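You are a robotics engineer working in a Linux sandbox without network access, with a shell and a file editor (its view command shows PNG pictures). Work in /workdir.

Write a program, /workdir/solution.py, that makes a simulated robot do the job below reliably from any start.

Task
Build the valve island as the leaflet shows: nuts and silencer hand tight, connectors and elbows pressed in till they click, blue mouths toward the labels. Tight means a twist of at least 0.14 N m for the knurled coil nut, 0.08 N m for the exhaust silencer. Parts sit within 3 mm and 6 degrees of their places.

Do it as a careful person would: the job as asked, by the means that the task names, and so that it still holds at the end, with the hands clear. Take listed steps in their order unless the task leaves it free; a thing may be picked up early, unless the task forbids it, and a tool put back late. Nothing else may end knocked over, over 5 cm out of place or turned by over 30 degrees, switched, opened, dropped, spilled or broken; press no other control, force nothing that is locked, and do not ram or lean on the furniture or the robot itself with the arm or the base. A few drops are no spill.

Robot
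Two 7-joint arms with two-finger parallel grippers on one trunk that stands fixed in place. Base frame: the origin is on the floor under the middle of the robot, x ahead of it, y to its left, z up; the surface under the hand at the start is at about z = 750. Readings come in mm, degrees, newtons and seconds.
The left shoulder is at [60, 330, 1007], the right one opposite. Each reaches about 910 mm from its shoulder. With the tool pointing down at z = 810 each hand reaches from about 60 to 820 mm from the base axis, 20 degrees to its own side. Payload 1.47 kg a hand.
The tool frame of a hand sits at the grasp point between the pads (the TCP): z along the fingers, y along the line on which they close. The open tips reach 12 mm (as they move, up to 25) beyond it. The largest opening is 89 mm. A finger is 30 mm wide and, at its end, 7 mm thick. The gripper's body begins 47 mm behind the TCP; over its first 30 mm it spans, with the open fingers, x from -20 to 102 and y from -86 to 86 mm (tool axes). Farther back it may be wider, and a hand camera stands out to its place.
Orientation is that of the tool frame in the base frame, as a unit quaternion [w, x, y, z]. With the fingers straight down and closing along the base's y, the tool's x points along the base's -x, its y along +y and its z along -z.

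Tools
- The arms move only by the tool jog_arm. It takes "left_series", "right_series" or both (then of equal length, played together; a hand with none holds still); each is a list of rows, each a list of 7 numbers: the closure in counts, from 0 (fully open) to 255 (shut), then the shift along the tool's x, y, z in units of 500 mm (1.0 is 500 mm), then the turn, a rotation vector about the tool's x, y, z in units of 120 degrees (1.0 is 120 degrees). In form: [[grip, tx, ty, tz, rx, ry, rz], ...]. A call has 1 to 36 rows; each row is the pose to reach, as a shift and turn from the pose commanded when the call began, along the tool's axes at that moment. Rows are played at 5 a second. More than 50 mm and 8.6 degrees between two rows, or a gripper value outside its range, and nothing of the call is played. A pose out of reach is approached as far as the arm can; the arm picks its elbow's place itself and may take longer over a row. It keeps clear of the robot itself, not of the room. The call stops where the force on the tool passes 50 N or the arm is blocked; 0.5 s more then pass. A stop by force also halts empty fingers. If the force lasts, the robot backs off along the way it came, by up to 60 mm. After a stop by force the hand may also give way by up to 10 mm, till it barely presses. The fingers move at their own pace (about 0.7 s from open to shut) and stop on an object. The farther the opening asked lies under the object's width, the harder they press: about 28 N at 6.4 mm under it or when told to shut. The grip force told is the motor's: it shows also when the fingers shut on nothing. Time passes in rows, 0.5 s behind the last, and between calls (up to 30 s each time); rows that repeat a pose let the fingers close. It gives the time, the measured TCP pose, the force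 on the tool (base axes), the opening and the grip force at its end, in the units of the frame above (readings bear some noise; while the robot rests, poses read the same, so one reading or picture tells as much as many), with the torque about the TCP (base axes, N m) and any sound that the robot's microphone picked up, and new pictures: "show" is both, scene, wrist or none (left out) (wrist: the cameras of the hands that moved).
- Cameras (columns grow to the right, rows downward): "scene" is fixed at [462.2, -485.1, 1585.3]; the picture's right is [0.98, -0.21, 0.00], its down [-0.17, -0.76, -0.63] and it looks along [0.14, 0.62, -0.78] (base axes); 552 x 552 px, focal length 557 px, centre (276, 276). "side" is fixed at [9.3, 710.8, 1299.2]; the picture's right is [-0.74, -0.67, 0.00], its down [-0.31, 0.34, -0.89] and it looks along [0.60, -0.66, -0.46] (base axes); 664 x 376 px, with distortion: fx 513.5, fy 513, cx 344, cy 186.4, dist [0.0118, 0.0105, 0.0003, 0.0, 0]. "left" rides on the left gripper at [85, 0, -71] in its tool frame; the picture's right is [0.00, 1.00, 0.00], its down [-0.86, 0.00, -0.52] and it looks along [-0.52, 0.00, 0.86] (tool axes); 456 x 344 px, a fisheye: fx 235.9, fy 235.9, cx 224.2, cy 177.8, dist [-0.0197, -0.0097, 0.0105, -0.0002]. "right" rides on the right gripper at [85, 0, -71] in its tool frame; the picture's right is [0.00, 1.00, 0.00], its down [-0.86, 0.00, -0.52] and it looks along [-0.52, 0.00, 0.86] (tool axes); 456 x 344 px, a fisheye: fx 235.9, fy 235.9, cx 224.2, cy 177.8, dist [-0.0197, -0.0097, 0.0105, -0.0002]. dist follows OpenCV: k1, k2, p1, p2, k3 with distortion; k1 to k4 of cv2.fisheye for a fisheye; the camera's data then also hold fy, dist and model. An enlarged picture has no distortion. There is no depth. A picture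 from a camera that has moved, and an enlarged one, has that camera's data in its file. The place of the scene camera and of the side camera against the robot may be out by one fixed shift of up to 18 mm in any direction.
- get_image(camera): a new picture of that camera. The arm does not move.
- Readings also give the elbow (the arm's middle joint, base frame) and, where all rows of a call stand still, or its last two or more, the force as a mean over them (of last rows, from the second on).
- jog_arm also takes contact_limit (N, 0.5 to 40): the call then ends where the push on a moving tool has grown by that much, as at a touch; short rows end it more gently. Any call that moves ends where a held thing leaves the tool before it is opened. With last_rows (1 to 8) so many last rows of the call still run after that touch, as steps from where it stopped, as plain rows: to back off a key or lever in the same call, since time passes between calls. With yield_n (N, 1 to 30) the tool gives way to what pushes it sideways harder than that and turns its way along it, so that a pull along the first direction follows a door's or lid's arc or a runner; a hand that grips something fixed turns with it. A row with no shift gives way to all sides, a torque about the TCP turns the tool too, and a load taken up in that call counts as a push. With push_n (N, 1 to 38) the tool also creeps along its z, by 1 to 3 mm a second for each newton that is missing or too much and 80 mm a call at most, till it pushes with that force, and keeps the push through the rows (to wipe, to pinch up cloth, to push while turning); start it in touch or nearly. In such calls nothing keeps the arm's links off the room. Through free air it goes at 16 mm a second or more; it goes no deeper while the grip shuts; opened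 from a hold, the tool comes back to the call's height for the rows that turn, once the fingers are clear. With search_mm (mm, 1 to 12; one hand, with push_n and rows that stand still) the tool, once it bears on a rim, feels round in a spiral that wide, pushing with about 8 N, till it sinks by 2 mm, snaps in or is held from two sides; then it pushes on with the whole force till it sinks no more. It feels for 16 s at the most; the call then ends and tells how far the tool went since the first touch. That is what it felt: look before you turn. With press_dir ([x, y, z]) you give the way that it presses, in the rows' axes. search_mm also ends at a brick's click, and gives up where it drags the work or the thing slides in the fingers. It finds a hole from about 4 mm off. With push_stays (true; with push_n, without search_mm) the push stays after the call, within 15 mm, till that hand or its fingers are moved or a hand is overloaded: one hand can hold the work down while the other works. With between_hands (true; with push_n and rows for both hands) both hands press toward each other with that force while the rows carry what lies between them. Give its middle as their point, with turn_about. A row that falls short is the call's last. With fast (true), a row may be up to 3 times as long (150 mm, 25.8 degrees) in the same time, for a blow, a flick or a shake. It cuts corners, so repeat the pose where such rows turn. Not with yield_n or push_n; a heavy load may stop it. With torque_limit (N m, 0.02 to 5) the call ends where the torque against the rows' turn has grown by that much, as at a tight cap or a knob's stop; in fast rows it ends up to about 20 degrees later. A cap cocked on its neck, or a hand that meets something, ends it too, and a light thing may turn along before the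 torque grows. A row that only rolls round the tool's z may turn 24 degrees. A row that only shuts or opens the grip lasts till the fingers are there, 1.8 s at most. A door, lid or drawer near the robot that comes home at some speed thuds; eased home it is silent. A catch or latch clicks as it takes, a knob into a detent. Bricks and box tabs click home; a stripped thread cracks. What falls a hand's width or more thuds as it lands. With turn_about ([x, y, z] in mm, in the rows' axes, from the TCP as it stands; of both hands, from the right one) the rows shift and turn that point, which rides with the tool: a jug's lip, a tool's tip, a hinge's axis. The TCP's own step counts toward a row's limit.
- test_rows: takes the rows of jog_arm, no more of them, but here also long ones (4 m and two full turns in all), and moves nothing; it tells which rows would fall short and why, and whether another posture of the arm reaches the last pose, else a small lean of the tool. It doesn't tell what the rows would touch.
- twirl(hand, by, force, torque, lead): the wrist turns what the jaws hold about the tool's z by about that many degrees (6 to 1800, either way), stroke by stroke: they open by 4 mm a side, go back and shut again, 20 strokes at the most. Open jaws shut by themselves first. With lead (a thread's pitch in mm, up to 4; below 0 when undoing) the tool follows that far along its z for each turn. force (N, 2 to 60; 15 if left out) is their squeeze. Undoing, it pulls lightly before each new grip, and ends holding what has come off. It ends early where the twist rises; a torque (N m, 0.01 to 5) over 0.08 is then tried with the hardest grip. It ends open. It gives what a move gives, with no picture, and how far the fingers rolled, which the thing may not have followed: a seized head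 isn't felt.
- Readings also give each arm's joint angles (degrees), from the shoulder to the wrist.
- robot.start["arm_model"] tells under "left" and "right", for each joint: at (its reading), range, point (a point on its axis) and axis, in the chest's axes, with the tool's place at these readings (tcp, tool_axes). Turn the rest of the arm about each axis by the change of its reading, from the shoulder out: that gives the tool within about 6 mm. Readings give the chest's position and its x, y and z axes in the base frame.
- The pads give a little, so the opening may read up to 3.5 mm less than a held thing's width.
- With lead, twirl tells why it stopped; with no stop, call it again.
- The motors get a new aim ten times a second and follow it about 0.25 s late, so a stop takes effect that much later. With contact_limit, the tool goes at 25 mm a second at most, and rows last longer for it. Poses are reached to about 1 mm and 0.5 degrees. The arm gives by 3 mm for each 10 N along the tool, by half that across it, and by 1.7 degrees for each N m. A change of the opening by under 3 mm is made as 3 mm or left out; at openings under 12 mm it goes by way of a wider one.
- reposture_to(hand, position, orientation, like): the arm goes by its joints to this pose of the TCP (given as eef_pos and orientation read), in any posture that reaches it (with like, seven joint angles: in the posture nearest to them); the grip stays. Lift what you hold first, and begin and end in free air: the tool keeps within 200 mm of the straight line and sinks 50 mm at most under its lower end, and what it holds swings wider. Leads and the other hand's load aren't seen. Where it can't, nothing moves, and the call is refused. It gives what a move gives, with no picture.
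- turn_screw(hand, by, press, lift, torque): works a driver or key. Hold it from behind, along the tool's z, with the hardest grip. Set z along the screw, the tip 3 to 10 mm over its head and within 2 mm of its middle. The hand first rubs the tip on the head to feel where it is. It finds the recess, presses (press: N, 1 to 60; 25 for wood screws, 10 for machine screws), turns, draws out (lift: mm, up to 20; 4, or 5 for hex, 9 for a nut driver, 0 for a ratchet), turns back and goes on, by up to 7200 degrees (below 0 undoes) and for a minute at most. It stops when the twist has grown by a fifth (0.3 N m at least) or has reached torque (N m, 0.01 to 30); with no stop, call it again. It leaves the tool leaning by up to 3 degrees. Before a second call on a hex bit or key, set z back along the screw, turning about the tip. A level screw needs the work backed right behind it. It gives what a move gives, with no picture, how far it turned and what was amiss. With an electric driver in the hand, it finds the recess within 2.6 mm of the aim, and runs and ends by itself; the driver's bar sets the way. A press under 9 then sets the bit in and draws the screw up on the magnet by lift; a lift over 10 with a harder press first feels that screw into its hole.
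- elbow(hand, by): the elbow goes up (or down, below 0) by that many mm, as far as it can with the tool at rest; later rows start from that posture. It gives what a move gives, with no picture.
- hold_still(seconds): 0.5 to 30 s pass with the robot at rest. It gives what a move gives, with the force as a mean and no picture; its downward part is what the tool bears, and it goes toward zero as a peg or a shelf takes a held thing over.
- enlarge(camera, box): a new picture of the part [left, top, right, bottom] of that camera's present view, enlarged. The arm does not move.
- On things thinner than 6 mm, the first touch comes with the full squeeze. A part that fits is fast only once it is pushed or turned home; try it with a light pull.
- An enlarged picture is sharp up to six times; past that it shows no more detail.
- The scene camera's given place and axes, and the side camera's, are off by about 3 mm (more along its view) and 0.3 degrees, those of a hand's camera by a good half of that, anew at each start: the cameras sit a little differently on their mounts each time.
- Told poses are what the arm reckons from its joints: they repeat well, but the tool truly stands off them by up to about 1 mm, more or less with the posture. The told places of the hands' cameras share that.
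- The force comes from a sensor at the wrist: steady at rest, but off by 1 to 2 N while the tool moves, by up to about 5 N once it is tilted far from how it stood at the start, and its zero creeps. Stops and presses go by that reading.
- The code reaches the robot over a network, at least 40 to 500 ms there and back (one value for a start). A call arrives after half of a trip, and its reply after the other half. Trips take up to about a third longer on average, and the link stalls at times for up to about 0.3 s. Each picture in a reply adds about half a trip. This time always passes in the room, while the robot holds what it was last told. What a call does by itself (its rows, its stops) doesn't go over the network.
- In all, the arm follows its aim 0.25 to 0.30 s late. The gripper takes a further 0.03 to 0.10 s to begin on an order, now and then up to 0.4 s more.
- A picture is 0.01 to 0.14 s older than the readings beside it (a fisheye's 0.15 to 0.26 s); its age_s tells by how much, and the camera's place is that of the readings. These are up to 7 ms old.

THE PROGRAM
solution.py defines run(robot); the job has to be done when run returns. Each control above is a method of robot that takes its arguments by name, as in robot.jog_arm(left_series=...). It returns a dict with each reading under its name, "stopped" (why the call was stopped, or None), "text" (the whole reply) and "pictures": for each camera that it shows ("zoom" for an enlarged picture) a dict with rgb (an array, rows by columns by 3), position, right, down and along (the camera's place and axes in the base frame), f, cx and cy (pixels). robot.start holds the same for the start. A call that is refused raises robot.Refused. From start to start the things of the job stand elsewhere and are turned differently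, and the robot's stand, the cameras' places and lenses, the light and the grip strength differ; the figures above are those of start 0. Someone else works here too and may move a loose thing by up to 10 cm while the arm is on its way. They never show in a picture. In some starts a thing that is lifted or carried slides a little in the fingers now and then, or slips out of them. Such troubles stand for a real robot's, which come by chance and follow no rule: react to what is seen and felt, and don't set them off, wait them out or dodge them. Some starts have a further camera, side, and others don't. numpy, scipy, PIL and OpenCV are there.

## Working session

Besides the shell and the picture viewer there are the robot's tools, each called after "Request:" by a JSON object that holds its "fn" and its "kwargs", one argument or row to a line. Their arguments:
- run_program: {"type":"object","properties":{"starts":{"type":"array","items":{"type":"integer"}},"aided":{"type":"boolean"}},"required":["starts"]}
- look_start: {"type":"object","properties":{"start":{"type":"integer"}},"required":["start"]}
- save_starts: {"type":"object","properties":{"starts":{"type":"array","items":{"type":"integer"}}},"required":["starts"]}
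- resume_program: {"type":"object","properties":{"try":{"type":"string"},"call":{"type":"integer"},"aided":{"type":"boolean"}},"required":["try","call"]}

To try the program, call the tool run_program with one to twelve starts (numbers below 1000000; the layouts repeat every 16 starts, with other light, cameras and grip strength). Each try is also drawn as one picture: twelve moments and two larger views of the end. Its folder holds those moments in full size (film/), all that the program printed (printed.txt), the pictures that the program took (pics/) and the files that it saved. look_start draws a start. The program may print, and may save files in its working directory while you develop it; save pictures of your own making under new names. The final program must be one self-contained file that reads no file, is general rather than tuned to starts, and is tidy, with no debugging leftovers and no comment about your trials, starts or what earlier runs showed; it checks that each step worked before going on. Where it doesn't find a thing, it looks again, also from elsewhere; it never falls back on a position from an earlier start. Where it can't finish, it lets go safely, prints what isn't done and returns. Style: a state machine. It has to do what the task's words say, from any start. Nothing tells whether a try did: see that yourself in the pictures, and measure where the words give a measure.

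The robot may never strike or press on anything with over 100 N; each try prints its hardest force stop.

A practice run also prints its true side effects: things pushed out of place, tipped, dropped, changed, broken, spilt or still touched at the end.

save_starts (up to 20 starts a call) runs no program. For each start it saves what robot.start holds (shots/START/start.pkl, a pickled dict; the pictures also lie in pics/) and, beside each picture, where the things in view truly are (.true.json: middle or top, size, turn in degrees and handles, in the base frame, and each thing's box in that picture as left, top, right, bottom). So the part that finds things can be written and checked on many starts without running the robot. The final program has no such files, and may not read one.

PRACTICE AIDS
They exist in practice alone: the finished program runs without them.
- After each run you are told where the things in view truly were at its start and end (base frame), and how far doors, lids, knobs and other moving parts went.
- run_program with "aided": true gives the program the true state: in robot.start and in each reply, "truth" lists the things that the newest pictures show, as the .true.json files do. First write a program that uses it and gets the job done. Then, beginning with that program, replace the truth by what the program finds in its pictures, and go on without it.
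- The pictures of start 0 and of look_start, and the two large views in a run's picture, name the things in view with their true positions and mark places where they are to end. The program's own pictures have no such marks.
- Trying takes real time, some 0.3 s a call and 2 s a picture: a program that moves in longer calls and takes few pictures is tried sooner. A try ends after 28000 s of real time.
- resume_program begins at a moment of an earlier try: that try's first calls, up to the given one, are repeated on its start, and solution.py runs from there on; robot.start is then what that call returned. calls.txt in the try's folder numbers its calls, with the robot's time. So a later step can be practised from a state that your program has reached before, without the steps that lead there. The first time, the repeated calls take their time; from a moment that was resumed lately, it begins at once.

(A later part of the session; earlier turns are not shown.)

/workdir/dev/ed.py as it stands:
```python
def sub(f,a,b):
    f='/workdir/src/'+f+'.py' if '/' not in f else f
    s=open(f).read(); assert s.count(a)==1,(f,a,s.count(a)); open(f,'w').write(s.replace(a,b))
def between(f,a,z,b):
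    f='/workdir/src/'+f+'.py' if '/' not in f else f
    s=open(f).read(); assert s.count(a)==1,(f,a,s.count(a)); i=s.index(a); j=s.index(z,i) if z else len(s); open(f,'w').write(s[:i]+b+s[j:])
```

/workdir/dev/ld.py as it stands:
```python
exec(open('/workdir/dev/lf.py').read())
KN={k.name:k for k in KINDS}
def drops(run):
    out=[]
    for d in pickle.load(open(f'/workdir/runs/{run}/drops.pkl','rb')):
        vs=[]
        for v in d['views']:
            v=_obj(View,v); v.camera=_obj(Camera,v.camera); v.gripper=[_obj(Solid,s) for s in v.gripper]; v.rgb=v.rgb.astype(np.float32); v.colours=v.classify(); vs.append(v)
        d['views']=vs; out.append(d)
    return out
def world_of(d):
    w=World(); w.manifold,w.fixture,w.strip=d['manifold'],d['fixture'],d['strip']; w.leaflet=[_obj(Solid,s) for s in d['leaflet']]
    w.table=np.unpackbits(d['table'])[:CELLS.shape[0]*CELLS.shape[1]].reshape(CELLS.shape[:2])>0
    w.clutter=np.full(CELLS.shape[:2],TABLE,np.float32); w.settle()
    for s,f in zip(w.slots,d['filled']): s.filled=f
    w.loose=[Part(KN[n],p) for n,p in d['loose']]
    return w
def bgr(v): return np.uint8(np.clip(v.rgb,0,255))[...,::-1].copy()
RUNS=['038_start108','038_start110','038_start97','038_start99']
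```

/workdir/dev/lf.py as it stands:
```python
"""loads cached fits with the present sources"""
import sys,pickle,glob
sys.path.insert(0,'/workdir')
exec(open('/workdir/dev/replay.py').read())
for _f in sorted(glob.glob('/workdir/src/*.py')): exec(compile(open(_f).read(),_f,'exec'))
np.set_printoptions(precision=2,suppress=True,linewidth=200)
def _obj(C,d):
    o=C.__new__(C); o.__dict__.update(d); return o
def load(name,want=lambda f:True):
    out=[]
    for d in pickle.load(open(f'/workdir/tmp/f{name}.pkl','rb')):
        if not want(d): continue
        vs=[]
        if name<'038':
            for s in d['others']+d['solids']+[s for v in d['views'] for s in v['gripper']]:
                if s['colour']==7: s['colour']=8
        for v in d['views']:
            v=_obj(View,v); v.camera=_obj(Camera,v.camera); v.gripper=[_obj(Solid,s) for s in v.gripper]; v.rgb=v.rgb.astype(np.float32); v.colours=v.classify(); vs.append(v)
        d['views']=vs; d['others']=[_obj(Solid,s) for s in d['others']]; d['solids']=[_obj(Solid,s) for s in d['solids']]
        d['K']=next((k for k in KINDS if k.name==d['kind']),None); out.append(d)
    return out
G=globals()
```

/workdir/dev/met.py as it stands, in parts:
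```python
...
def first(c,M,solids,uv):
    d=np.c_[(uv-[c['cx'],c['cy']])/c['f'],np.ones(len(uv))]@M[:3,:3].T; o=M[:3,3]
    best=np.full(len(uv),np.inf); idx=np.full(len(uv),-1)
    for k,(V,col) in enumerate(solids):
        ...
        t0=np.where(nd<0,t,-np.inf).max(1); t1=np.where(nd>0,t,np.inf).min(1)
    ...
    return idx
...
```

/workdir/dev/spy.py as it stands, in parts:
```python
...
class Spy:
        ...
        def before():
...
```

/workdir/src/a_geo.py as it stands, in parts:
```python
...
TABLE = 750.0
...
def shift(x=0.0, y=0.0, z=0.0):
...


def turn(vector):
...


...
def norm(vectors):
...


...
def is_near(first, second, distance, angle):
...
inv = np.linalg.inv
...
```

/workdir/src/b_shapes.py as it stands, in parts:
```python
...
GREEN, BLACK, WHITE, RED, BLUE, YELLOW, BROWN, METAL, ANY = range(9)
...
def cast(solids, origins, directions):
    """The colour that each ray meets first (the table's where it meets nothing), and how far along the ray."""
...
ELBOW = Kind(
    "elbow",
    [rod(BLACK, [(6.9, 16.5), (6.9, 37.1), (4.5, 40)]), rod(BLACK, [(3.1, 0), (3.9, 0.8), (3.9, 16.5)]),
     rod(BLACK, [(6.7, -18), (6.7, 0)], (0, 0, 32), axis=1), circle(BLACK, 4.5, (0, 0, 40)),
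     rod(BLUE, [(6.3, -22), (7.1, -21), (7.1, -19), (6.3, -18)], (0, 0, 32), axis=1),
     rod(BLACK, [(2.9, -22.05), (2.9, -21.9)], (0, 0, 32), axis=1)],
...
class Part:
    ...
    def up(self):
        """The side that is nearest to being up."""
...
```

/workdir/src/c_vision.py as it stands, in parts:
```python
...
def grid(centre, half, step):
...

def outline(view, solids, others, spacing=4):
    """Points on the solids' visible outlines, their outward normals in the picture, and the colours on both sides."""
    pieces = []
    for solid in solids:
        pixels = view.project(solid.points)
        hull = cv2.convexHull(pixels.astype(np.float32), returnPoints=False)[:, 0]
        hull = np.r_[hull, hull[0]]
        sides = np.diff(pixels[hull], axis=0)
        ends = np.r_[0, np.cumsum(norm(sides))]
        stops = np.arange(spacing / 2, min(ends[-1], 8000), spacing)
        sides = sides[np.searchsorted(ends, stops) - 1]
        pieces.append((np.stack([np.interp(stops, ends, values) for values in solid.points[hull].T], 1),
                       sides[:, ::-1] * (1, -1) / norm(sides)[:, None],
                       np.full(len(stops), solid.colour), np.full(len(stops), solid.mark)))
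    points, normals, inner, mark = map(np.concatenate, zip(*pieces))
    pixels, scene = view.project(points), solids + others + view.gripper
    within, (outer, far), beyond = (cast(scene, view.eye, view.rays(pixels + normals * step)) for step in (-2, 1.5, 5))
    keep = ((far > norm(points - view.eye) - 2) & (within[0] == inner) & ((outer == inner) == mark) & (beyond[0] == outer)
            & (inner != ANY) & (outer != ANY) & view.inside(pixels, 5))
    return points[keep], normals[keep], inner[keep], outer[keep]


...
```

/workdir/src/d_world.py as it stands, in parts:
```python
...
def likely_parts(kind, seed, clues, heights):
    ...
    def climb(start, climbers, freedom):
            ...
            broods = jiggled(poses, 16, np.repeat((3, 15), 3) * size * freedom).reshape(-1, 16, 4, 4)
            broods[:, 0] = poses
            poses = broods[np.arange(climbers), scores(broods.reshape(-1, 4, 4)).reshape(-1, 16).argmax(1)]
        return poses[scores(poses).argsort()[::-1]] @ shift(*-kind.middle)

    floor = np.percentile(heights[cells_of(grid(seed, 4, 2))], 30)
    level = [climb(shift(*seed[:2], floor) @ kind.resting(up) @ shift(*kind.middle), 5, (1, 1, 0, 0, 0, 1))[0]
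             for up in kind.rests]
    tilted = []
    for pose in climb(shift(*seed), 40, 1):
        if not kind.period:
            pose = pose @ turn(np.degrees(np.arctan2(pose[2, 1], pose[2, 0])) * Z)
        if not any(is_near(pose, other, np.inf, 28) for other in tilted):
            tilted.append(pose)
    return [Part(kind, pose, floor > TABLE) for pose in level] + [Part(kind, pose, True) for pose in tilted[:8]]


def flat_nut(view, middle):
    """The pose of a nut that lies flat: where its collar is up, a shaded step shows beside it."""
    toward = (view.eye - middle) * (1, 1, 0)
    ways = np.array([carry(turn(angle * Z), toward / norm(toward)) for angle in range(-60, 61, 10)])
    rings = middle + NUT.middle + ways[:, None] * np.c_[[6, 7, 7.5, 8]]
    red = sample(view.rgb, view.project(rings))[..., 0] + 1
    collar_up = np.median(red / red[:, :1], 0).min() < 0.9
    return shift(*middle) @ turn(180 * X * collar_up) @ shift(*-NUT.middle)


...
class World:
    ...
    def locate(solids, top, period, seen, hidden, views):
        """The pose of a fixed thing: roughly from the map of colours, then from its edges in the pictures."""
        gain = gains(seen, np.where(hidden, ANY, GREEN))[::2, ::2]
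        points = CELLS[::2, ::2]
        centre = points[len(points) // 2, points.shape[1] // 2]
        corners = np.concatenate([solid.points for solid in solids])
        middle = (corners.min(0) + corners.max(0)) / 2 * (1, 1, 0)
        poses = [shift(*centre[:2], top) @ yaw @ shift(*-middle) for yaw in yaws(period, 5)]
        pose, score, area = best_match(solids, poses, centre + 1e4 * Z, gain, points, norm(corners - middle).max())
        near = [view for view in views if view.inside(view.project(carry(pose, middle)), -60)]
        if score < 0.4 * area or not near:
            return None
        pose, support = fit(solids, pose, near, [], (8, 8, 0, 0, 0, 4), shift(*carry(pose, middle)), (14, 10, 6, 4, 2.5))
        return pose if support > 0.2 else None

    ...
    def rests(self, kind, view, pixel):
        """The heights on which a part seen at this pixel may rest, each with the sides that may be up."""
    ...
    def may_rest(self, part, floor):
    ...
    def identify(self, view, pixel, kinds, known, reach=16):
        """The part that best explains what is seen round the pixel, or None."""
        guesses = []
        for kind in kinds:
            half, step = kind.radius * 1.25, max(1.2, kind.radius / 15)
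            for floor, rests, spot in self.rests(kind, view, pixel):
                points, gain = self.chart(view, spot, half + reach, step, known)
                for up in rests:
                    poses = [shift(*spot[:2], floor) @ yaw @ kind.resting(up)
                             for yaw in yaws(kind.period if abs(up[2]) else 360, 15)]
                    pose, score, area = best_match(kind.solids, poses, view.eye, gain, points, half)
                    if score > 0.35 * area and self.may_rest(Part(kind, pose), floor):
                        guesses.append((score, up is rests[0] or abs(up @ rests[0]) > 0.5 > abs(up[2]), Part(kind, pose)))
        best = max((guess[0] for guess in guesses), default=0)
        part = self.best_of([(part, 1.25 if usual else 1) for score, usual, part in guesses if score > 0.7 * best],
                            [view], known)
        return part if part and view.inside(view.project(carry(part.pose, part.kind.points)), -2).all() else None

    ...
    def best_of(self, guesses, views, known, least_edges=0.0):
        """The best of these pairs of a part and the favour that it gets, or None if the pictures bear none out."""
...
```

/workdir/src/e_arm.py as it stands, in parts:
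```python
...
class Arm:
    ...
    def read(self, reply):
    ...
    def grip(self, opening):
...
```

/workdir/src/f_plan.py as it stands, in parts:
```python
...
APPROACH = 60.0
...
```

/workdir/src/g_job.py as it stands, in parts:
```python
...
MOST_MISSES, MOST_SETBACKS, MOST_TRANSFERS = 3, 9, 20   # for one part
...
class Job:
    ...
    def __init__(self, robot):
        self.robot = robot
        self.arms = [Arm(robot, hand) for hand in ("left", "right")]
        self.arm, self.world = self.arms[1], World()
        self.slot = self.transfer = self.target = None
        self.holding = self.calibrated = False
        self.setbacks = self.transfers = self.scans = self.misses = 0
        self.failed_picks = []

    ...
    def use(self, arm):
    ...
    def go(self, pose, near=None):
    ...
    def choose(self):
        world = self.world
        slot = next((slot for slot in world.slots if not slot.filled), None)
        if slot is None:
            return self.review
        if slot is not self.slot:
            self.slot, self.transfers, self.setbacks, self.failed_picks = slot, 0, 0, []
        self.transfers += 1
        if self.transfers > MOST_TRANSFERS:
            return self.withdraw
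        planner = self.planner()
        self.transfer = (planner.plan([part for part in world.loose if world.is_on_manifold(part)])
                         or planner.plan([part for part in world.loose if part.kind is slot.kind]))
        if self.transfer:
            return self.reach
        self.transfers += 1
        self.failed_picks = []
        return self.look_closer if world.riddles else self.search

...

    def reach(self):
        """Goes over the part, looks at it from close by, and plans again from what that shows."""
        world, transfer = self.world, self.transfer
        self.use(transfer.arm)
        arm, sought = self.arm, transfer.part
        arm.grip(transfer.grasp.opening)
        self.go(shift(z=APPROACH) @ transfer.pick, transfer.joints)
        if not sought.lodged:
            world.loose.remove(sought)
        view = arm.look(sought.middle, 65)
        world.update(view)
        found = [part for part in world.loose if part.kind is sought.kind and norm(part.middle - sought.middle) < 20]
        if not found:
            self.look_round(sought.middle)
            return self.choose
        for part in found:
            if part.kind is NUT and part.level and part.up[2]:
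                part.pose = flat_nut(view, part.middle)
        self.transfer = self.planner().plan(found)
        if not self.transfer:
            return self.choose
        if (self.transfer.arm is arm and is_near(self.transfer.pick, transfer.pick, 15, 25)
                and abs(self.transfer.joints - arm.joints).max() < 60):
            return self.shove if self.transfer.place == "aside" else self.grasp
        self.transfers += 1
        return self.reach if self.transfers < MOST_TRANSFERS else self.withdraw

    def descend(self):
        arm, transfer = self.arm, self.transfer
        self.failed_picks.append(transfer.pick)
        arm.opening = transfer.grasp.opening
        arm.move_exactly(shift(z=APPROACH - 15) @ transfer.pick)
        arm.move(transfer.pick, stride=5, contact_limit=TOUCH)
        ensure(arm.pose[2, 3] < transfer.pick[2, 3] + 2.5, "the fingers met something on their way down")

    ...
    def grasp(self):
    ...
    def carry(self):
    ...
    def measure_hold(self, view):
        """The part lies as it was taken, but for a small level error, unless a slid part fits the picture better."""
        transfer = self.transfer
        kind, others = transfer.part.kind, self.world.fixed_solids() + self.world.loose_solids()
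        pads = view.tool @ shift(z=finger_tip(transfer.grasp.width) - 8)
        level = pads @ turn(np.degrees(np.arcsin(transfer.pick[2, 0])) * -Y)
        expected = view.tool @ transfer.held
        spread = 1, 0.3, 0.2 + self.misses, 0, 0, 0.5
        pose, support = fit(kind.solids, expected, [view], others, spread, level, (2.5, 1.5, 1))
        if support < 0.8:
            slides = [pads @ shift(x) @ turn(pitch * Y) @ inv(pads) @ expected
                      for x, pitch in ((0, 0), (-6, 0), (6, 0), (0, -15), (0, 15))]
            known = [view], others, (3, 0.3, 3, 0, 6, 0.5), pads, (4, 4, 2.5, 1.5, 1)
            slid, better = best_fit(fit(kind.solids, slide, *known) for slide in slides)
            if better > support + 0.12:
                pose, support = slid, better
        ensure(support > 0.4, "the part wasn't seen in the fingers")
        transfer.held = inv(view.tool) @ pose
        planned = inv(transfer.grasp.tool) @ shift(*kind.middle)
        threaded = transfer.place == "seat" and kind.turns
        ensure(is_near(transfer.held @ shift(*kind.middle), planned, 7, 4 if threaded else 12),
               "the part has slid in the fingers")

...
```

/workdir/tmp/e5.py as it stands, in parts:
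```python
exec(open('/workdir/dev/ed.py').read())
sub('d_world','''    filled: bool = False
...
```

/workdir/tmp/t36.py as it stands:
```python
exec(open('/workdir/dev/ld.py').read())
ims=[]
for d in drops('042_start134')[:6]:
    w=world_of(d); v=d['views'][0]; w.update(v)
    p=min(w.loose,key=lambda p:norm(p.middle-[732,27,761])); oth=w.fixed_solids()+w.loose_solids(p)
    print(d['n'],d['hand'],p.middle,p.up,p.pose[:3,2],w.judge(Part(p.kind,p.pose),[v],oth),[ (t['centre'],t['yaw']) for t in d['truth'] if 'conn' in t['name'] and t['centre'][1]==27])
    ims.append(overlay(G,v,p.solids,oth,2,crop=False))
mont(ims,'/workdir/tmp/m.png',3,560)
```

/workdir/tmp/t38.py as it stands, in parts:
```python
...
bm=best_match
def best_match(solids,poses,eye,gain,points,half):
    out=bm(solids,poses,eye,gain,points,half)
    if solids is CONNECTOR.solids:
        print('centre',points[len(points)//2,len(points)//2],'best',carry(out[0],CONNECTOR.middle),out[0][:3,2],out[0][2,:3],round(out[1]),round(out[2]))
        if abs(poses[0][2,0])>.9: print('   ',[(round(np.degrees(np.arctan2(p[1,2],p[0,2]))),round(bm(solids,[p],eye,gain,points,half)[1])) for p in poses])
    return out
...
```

```bash
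cd /workdir && cat > tmp/e6.py <<'EOF'
exec(open('/workdir/dev/ed.py').read())
between('c_vision','''def best_match(''','''def outline(''','''def best_matches(solids, poses, eye, gain, points, half):
    """Slides each pose's look over a level grid of gains; gives its best place, gain and area, the best first."""
    step, centre = points[1, 0, 0] - points[0, 0, 0], points[len(points) // 2, points.shape[1] // 2]
    window = grid(centre, half, step)
    back = inv(np.array(poses))
    eyes = carry(back, [eye])
    directions = carry(back, window.reshape(-1, 3)) - eyes
    looks = cast(solids, np.broadcast_to(eyes, directions.shape).reshape(-1, 3), directions.reshape(-1, 3))[0]
    colours = sorted({solid.colour for solid in solids} - {ANY})
    matches = []
    for pose, look in zip(poses, looks.reshape(len(poses), *window.shape[:2])):
        score = sum(cv2.matchTemplate(np.ascontiguousarray(gain[..., colour]), (look == colour).astype(np.float32),
                                      cv2.TM_CCORR) for colour in colours) * step ** 2
        move = (np.array(np.unravel_index(score.argmax(), score.shape)) - np.array(score.shape) // 2) * step
        matches.append((shift(*move) @ pose, score.max(), np.isin(look, colours).sum() * step ** 2))
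    return sorted(matches, key=lambda match: -match[1])


def distinct(poses, angle):
    """The indices of the poses that are turned by this angle or more from each one chosen before."""
    chosen = []
    for index, pose in enumerate(poses):
        if not any(is_near(pose, poses[other], np.inf, angle) for other in chosen):
            chosen.append(index)
    return chosen


''')
sub('d_world','''        pose, score, area = best_match(solids, poses, centre + 1e4 * Z, gain, points, norm(corners - middle).max())''',
'''        pose, score, area = best_matches(solids, poses, centre + 1e4 * Z, gain, points, norm(corners - middle).max())[0]''')
sub('d_world','''                    pose, score, area = best_match(kind.solids, poses, view.eye, gain, points, half)
                    if score > 0.35 * area and self.may_rest(Part(kind, pose), floor):
                        guesses.append((score, up is rests[0] or abs(up @ rests[0]) > 0.5 > abs(up[2]), Part(kind, pose)))
        best = max((guess[0] for guess in guesses), default=0)
        part = self.best_of([(part, 1.25 if usual else 1) for score, usual, part in guesses if score > 0.7 * best],
                            [view], known)
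''','''                    favour = 1.25 if up is rests[0] or abs(up @ rests[0]) > 0.5 > abs(up[2]) else 1
                    matches = best_matches(kind.solids, poses, view.eye, gain, points, half)
                    matches = [matches[index] for index in distinct([match[0] for match in matches], 50)[:3]]
                    guesses += [(score, Part(kind, pose), favour) for pose, score, area in matches
                                if score > max(0.35 * area, 0.9 * matches[0][1]) and self.may_rest(Part(kind, pose), floor)]
        best = max((guess[0] for guess in guesses), default=0)
        part = self.best_of([(part, favour) for score, part, favour in guesses if score > 0.7 * best], [view], known)
''')
between('d_world','''    tilted = []
    for pose in climb''','''

def flat_nut''','''    tilted = climb(shift(*seed), 40, 1)
    if not kind.period:
        tilted = [pose @ turn(np.degrees(np.arctan2(pose[2, 1], pose[2, 0])) * Z) for pose in tilted]
    return ([Part(kind, pose, floor > TABLE) for pose in level]
            + [Part(kind, tilted[index], True) for index in distinct(tilted, 28)[:8]])
''')
between('g_job','''    def reach(self):''','''        if not sought.lodged:''','''    def approach(self):
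        transfer = self.transfer
        self.use(transfer.arm)
        self.arm.grip(transfer.grasp.opening)
        self.go(shift(z=APPROACH) @ transfer.pick, transfer.joints)

    def reach(self):
        """Goes over the part, looks at it from close by, and plans again from what that shows; twice at the most."""
        self.approach()
        self.looks += 1
        world, arm, transfer = self.world, self.arm, self.transfer
        sought = transfer.part
''')
between('g_job','''        if (self.transfer.arm is arm and is_near(self.transfer.pick''','''    def descend(self):''','''        if not (self.transfer.arm is arm and is_near(self.transfer.pick, transfer.pick, 15, 25)
                and abs(self.transfer.joints - arm.joints).max() < 60):
            if self.looks < 2:
                return self.reach
            self.approach()
        return self.shove if self.transfer.place == "aside" else self.grasp

''')
sub('g_job','''        self.transfers += 1
        if self.transfers > MOST_TRANSFERS:''','''        self.transfers, self.looks = self.transfers + 1, 0
        if self.transfers > MOST_TRANSFERS:''')
sub('g_job','self.setbacks = self.transfers = self.scans = self.misses = 0','self.setbacks = self.transfers = self.scans = self.looks = self.misses = 0')
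sub('g_job','''        spread = 1, 0.3, 0.2 + self.misses, 0, 0, 0.5
''','''        spread = 1, 0.3, 0.2 + self.misses, 0, 1.5 * (kind is ELBOW and transfer.place == "seat"), 0.5
''')
sub('g_job','''        """The part lies as it was taken, but for a small level error, unless a slid part fits the picture better."""''',
'''        """The part lies about as it was taken (an elbow leans in the strip), unless a slid part fits the picture better."""''')
EOF
python3 tmp/e6.py; python3 tmp/t36.py; cat tmp/t19.py; ls tmp/t2[0-7].py; head -30 tmp/t2[3-7].py | cut -c1-220
```

```text
783 left [731.77  26.75 761.  ] [1. 0. 0.] [-0.11 -0.99  0.  ] (np.float64(1353.414846335364), 0.9500243067741394) [([732.0, 27.0, 761.0], -96.0)]
789 right [731.53  27.11 761.  ] [1. 0. 0.] [-0.1 -1.   0. ] (np.float64(1879.558949967668), 0.8408477306365967) [([732.0, 27.0, 761.0], -96.0)]
794 left [731.5   26.81 761.  ] [1. 0. 0.] [-0.11 -0.99  0.  ] (np.float64(1888.996024011142), 0.8418505787849426) [([732.0, 27.0, 761.0], -96.0)]
798 left [731.9   27.02 761.  ] [1. 0. 0.] [-0.11 -0.99  0.  ] (np.float64(1359.634068659911), 0.9447658658027649) [([732.0, 27.0, 761.0], -96.0)]
803 right [731.56  26.99 761.  ] [1. 0. 0.] [-0.1 -1.   0. ] (np.float64(1860.5826797040781), 0.8340848088264465) [([732.0, 27.0, 761.0], -96.0)]
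808 left [731.42  26.74 761.  ] [1. 0. 0.] [-0.11 -0.99  0.  ] (np.float64(1901.0053733990637), 0.8538525104522705) [([732.0, 27.0, 761.0], -96.0)]
exec(open('/workdir/dev/lf.py').read())
cv2.setNumThreads(1)
import time
class Cam:
    def __init__(s): s.table=np.array([-.46,-.14,4.7],'f4'); s.correction=np.eye(4)
def views(s):
    D=pickle.load(open(f'/workdir/runs/025_start{s}/data.pkl','rb')); cams={'left':Cam(),'right':Cam()}
    V=[View(d['pic'],d['tool'],88.9,cams[d['hand']]) for d in D]
    for v,d in zip(V,D): v.name=d['hand']+d['name']; v.truth=d['truth']
    return V
jd=World.judge
def judge(s,part,views,known):
    r=jd(s,part,views,known); part.edges=r[1]; return r
World.judge=judge
if __name__=='__main__':
  for s in map(int,sys.argv[1:]):
    V=views(s); S=[v for v in V if 's' in v.name[-3:]]; w=World(); t0=time.time(); ok=w.map_out(S)
    R=[r for v in S for r in w.update(v)]
    T={}
    for v in V:
        for t in v.truth: T[t['name']]=t
    bad=[]; e={}
    for p in w.loose:
        c=[t for t in T.values() if p.kind.name in t['name'].split()[-1] and norm(np.array(t['centre'])-p.middle)<14]
        if (p.up!=p.kind.rests[0]).any() and (p.up!=-p.kind.rests[0]).any(): bad.append((p.kind.name,p.middle.round().tolist(),round(p.edges,2)))
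        e.setdefault(p.kind.name,[]).append(round(p.edges,2))
    print(s,ok,len(w.loose),len(T),'%.0fs'%(time.time()-t0),{k:(len(v),min(v)) for k,v in e.items()},'bad',bad,'riddles',[r[:2].round().astype(int).tolist() for r in R],flush=True)
tmp/t20.py
tmp/t21.py
tmp/t22.py
tmp/t23.py
tmp/t24.py
tmp/t25.py
tmp/t26.py
tmp/t27.py
==> tmp/t23.py <==
exec(open('/workdir/dev/lf.py').read())
from scipy.optimize import least_squares
cv2.setNumThreads(1)
F=[]
for r in ('039_start116','039_start124','039_start121'):
    F+=load(r,lambda d:d['kind']=='connector' and d['who'] in('measure_hold','sits_well','loose') and d['out'][1]>.55 and not (r=='039_start121' and 840<d['n']<900))
def model(p):
    hx,hy,top,bev,cr,ct,wy,wh,ww=p
    return [block(WHITE,(-hx,hx),(-hy,hy),(0,top),bev),rod(BLACK,[(cr,top),(cr,ct)],sides=6),*(block(YELLOW,(-ww,ww),(y-wh,y+wh),(top-.1,top+.1)) for y in(-wy,wy)),block(WHITE,(-6,6),(-7.5,7.5),(0,0),mark=True)]
p0=np.array([11,13.4,22.5,1.2,6.3,26.8,10,1.6,4.5])
def score(p,show=False):
    S=model(p); out={}
    for d in F:
        if d['who']=='loose':
            if abs(d['pose'][2,2])<.9: key='lying'
            else: key='standing'
            pose,s=fit(S,d['pose'],d['views'],d['others'],LEVEL,shift(*carry(d['pose'],CONNECTOR.middle)))
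            e=(d['views'][0].eye-pose[:3,3])*(1,1,0); mv=(pose-d['pose'])[:3,3]@e/norm(e),0
        elif d['who']=='measure_hold':
            key='hold'; pose,s=fit(S,d['pose'],d['views'],d['others'],d['spread'],d['about'],(2.5,1.5,1)); D=inv(d['about'])@pose@inv(d['pose'])@d['about']; mv=D[0,3],D[2,3]
        else:
            key='sits%d'%len(d['views']); pose,s=fit(S,d['pose'],d['views'],d['others'],(1,1,2,.5,.5,3)); D=inv(d['pose'])@pose; mv=D[1,3],D[2,3]
        out.setdefault(key,[]).append((s,*mv))
    print(p,{k:np.mean(v,0).round(2).tolist() for k,v in out.items()},flush=True)
if __name__=='__main__':
    score(p0)
    for k,dv in [(2,-.5),(5,-.5),(3,-.6),(3,.6),(1,.3),(4,-.4),(6,-.3),(6,.3),(7,-.2)][int(sys.argv[1])::2]:
        p=p0.copy(); p[k]+=dv; score(p)

==> tmp/t24.py <==
exec(open('/workdir/tmp/t23.py').read().split("if __name__")[0])
def model(p):
    hy,top,bev,foot,cr,cm,ct,cc,wy=p
    return [block(WHITE,(-11,11),(-hy,hy),(0,top),bev),block(WHITE,(-10.2,10.2),(-hy,hy),(0,3),foot),rod(BLACK,[(cr,top),(6.3,cm),(cc,ct)],sides=6),*(block(YELLOW,(-4.5,4.5),(y-1.6,y+1.6),(top-.1,top+.1)) for y in(-wy,wy
p0=np.array([13.4,22,1.2,.2,6,26,27,5.2,10])
for ch in ({},{3:.6},{2:1.5},{1:21.7},{0:13.5,2:1.5},{7:4.6},{4:5.4},{5:25.5,7:4.8},{8:10.2},{1:21.8,2:1.4,3:.4,4:5.6,5:25.7,7:4.8}):
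    p=p0.copy()
    for k,v in ch.items(): p[k]=v
    score(p)

==> tmp/t25.py <==
exec(open('/workdir/dev/lf.py').read())
ims=[]
for r,ix in (('039_start116',(0,2)),('039_start124',(2,))):
  F=load(r,lambda d:d['who']=='measure_hold' and d['kind']=='connector')
  for i in ix:
    d=F[i]; v=d['views'][0]; K=CONNECTOR
    pose=d['about']@shift(-1.05)@inv(d['about'])@d['out'][0]
    im=cv2.resize(np.uint8(np.clip((v.rgb/255)**0.7*255,0,255))[...,::-1],None,fx=5,fy=5,interpolation=cv2.INTER_CUBIC)
    def line(a,b,c): cv2.line(im,*[tuple(((v.project(carry(pose,q))+.5)*5-.5).round().astype(int).tolist()) for q in (a,b)],c,1,cv2.LINE_AA)
    for y in(-13.4,13.4):
        for z in(0,22.5): line((-11,y,z),(11,y,z),(255,0,255))
    for y in (-11.6,-8.4,8.4,11.6): line((-4.5,y,22.5),(4.5,y,22.5),(0,0,255))
    h=[(6.3*np.cos(a),6.3*np.sin(a)) for a in np.radians(np.arange(0,361,60))]
    for z in(22.5,26.8):
        for a,b in zip(h,h[1:]): line((*a,z),(*b,z),(0,255,0))
    c=(v.project(carry(pose,K.middle))+.5)*5
    ims.append(cv2.getRectSubPix(im,(760,760),tuple(map(float,c))))
mont(ims,'/workdir/tmp/m.png',3,640)

==> tmp/t26.py <==
exec(open('/workdir/dev/lf.py').read())
cv2.setNumThreads(1)
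for r in sys.argv[1:]:
  for d in load(r,lambda d:d['who']=='measure_hold'):
    v=d['views'][0]; K=d['K']; exp=d['pose']
    pads=v.tool@shift(z=finger_tip(d['grasp']['width'])-8)
    a,sa=fit(K.solids,exp,[v],d['others'],d['spread'],d['about'],(2.5,1.5,1))
    b,sb=best_fit(fit(K.solids,pads@shift(x)@turn(p*Y)@inv(pads)@exp,[v],d['others'],(3,.3,3,0,6,.5),pads,(4,4,2.5,1.5,1)) for x,p in((0,0),))
    c,sc=fit(K.solids,exp,[v],d['others'],(1,.3,1.5,0,0,.5),d['about'],(4,2.5,1.5,1))
    T=[t for t in d['truth'] if K.name in t['name'].split()[-1]]
    m=lambda P:carry(P,K.middle)
    t=np.array(min(T,key=lambda t:norm(np.array(t['centre'])-m(exp)))['centre']) if T else m(exp)
    R=d['about'][:3,:3].T
    f=lambda P:(R@(m(P)-m(exp)))[::2].round(1)
    print(r[-3:],d['n'],K.name[:4],d['place'][0],'true',(R@(t-m(exp)))[::2].round(1),'level',f(a),'%.2f'%sa,'xz',f(c),'%.2f'%sc,'free',f(b),'%.0f'%turn_vector(inv(pads)@b@inv(exp)@pads)[1],'%.2f'%sb,flush=True)

==> tmp/t27.py <==
exec(open('/workdir/dev/ld.py').read())
ims=[]; out=[]; seen=[]
for r in RUNS:
    for d in drops(r):
        for t in d['truth']:
            if 'nut' not in t['name'].split()[-1] or (t['tilt']>20 and t['tilt']<160): continue
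            c=np.array(t['centre'],float); vs=[v for v in d['views'] if v.inside(v.project(c),25)]
            if len(vs)<2: continue
            key=(r,*t['centre'],d['half'])
            if key in seen: continue
            seen.append(key)
            out.append((r,t['tilt'],c,d['half']))
            if t['tilt']>160 or (len(ims)<12 and d['half']==80):
                for v in vs:
                    s=v.focal/norm(v.eye-c); im=cv2.getRectSubPix(np.uint8(np.clip((v.rgb/255)**.7*255,0,255))[...,::-1].copy(),(int(36*s),)*2,tuple(map(float,v.project(c))))
                    im=cv2.resize(im,(200,200),interpolation=cv2.INTER_CUBIC); cv2.putText(im,f"{t['tilt']} {d['half']}",(2,14),0,.5,(255,255,255)); ims.append(im)
print(len(out),[(o[0][-3:],o[1],o[2].tolist(),o[3]) for o in out if o[1]>160])
mont(ims,'/workdir/tmp/m.png',9,200)
```

```bash
cd /workdir; wc -l src/*; cat dev/mk.sh; ls runs | tail -20
```

```text
  112 src/a_geo.py
  241 src/b_shapes.py
  235 src/c_vision.py
  330 src/d_world.py
  143 src/e_arm.py
  346 src/f_plan.py
  523 src/g_job.py
 1930 total
cd /workdir; cat src/*.py > solution.py; [ "$1" = clean ] || cat dev/spy.py >> solution.py; python3 -c "compile(open('solution.py').read(),'s','exec')"; wc -l solution.py
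038_start108
038_start110
038_start97
038_start99
039_start116
039_start121
039_start124
039_start126
040_start129
040_start131
040_start142
040_start143
041_start145
041_start147
041_start158
041_start159
042_start128
042_start134
042_start136
042_start138
```

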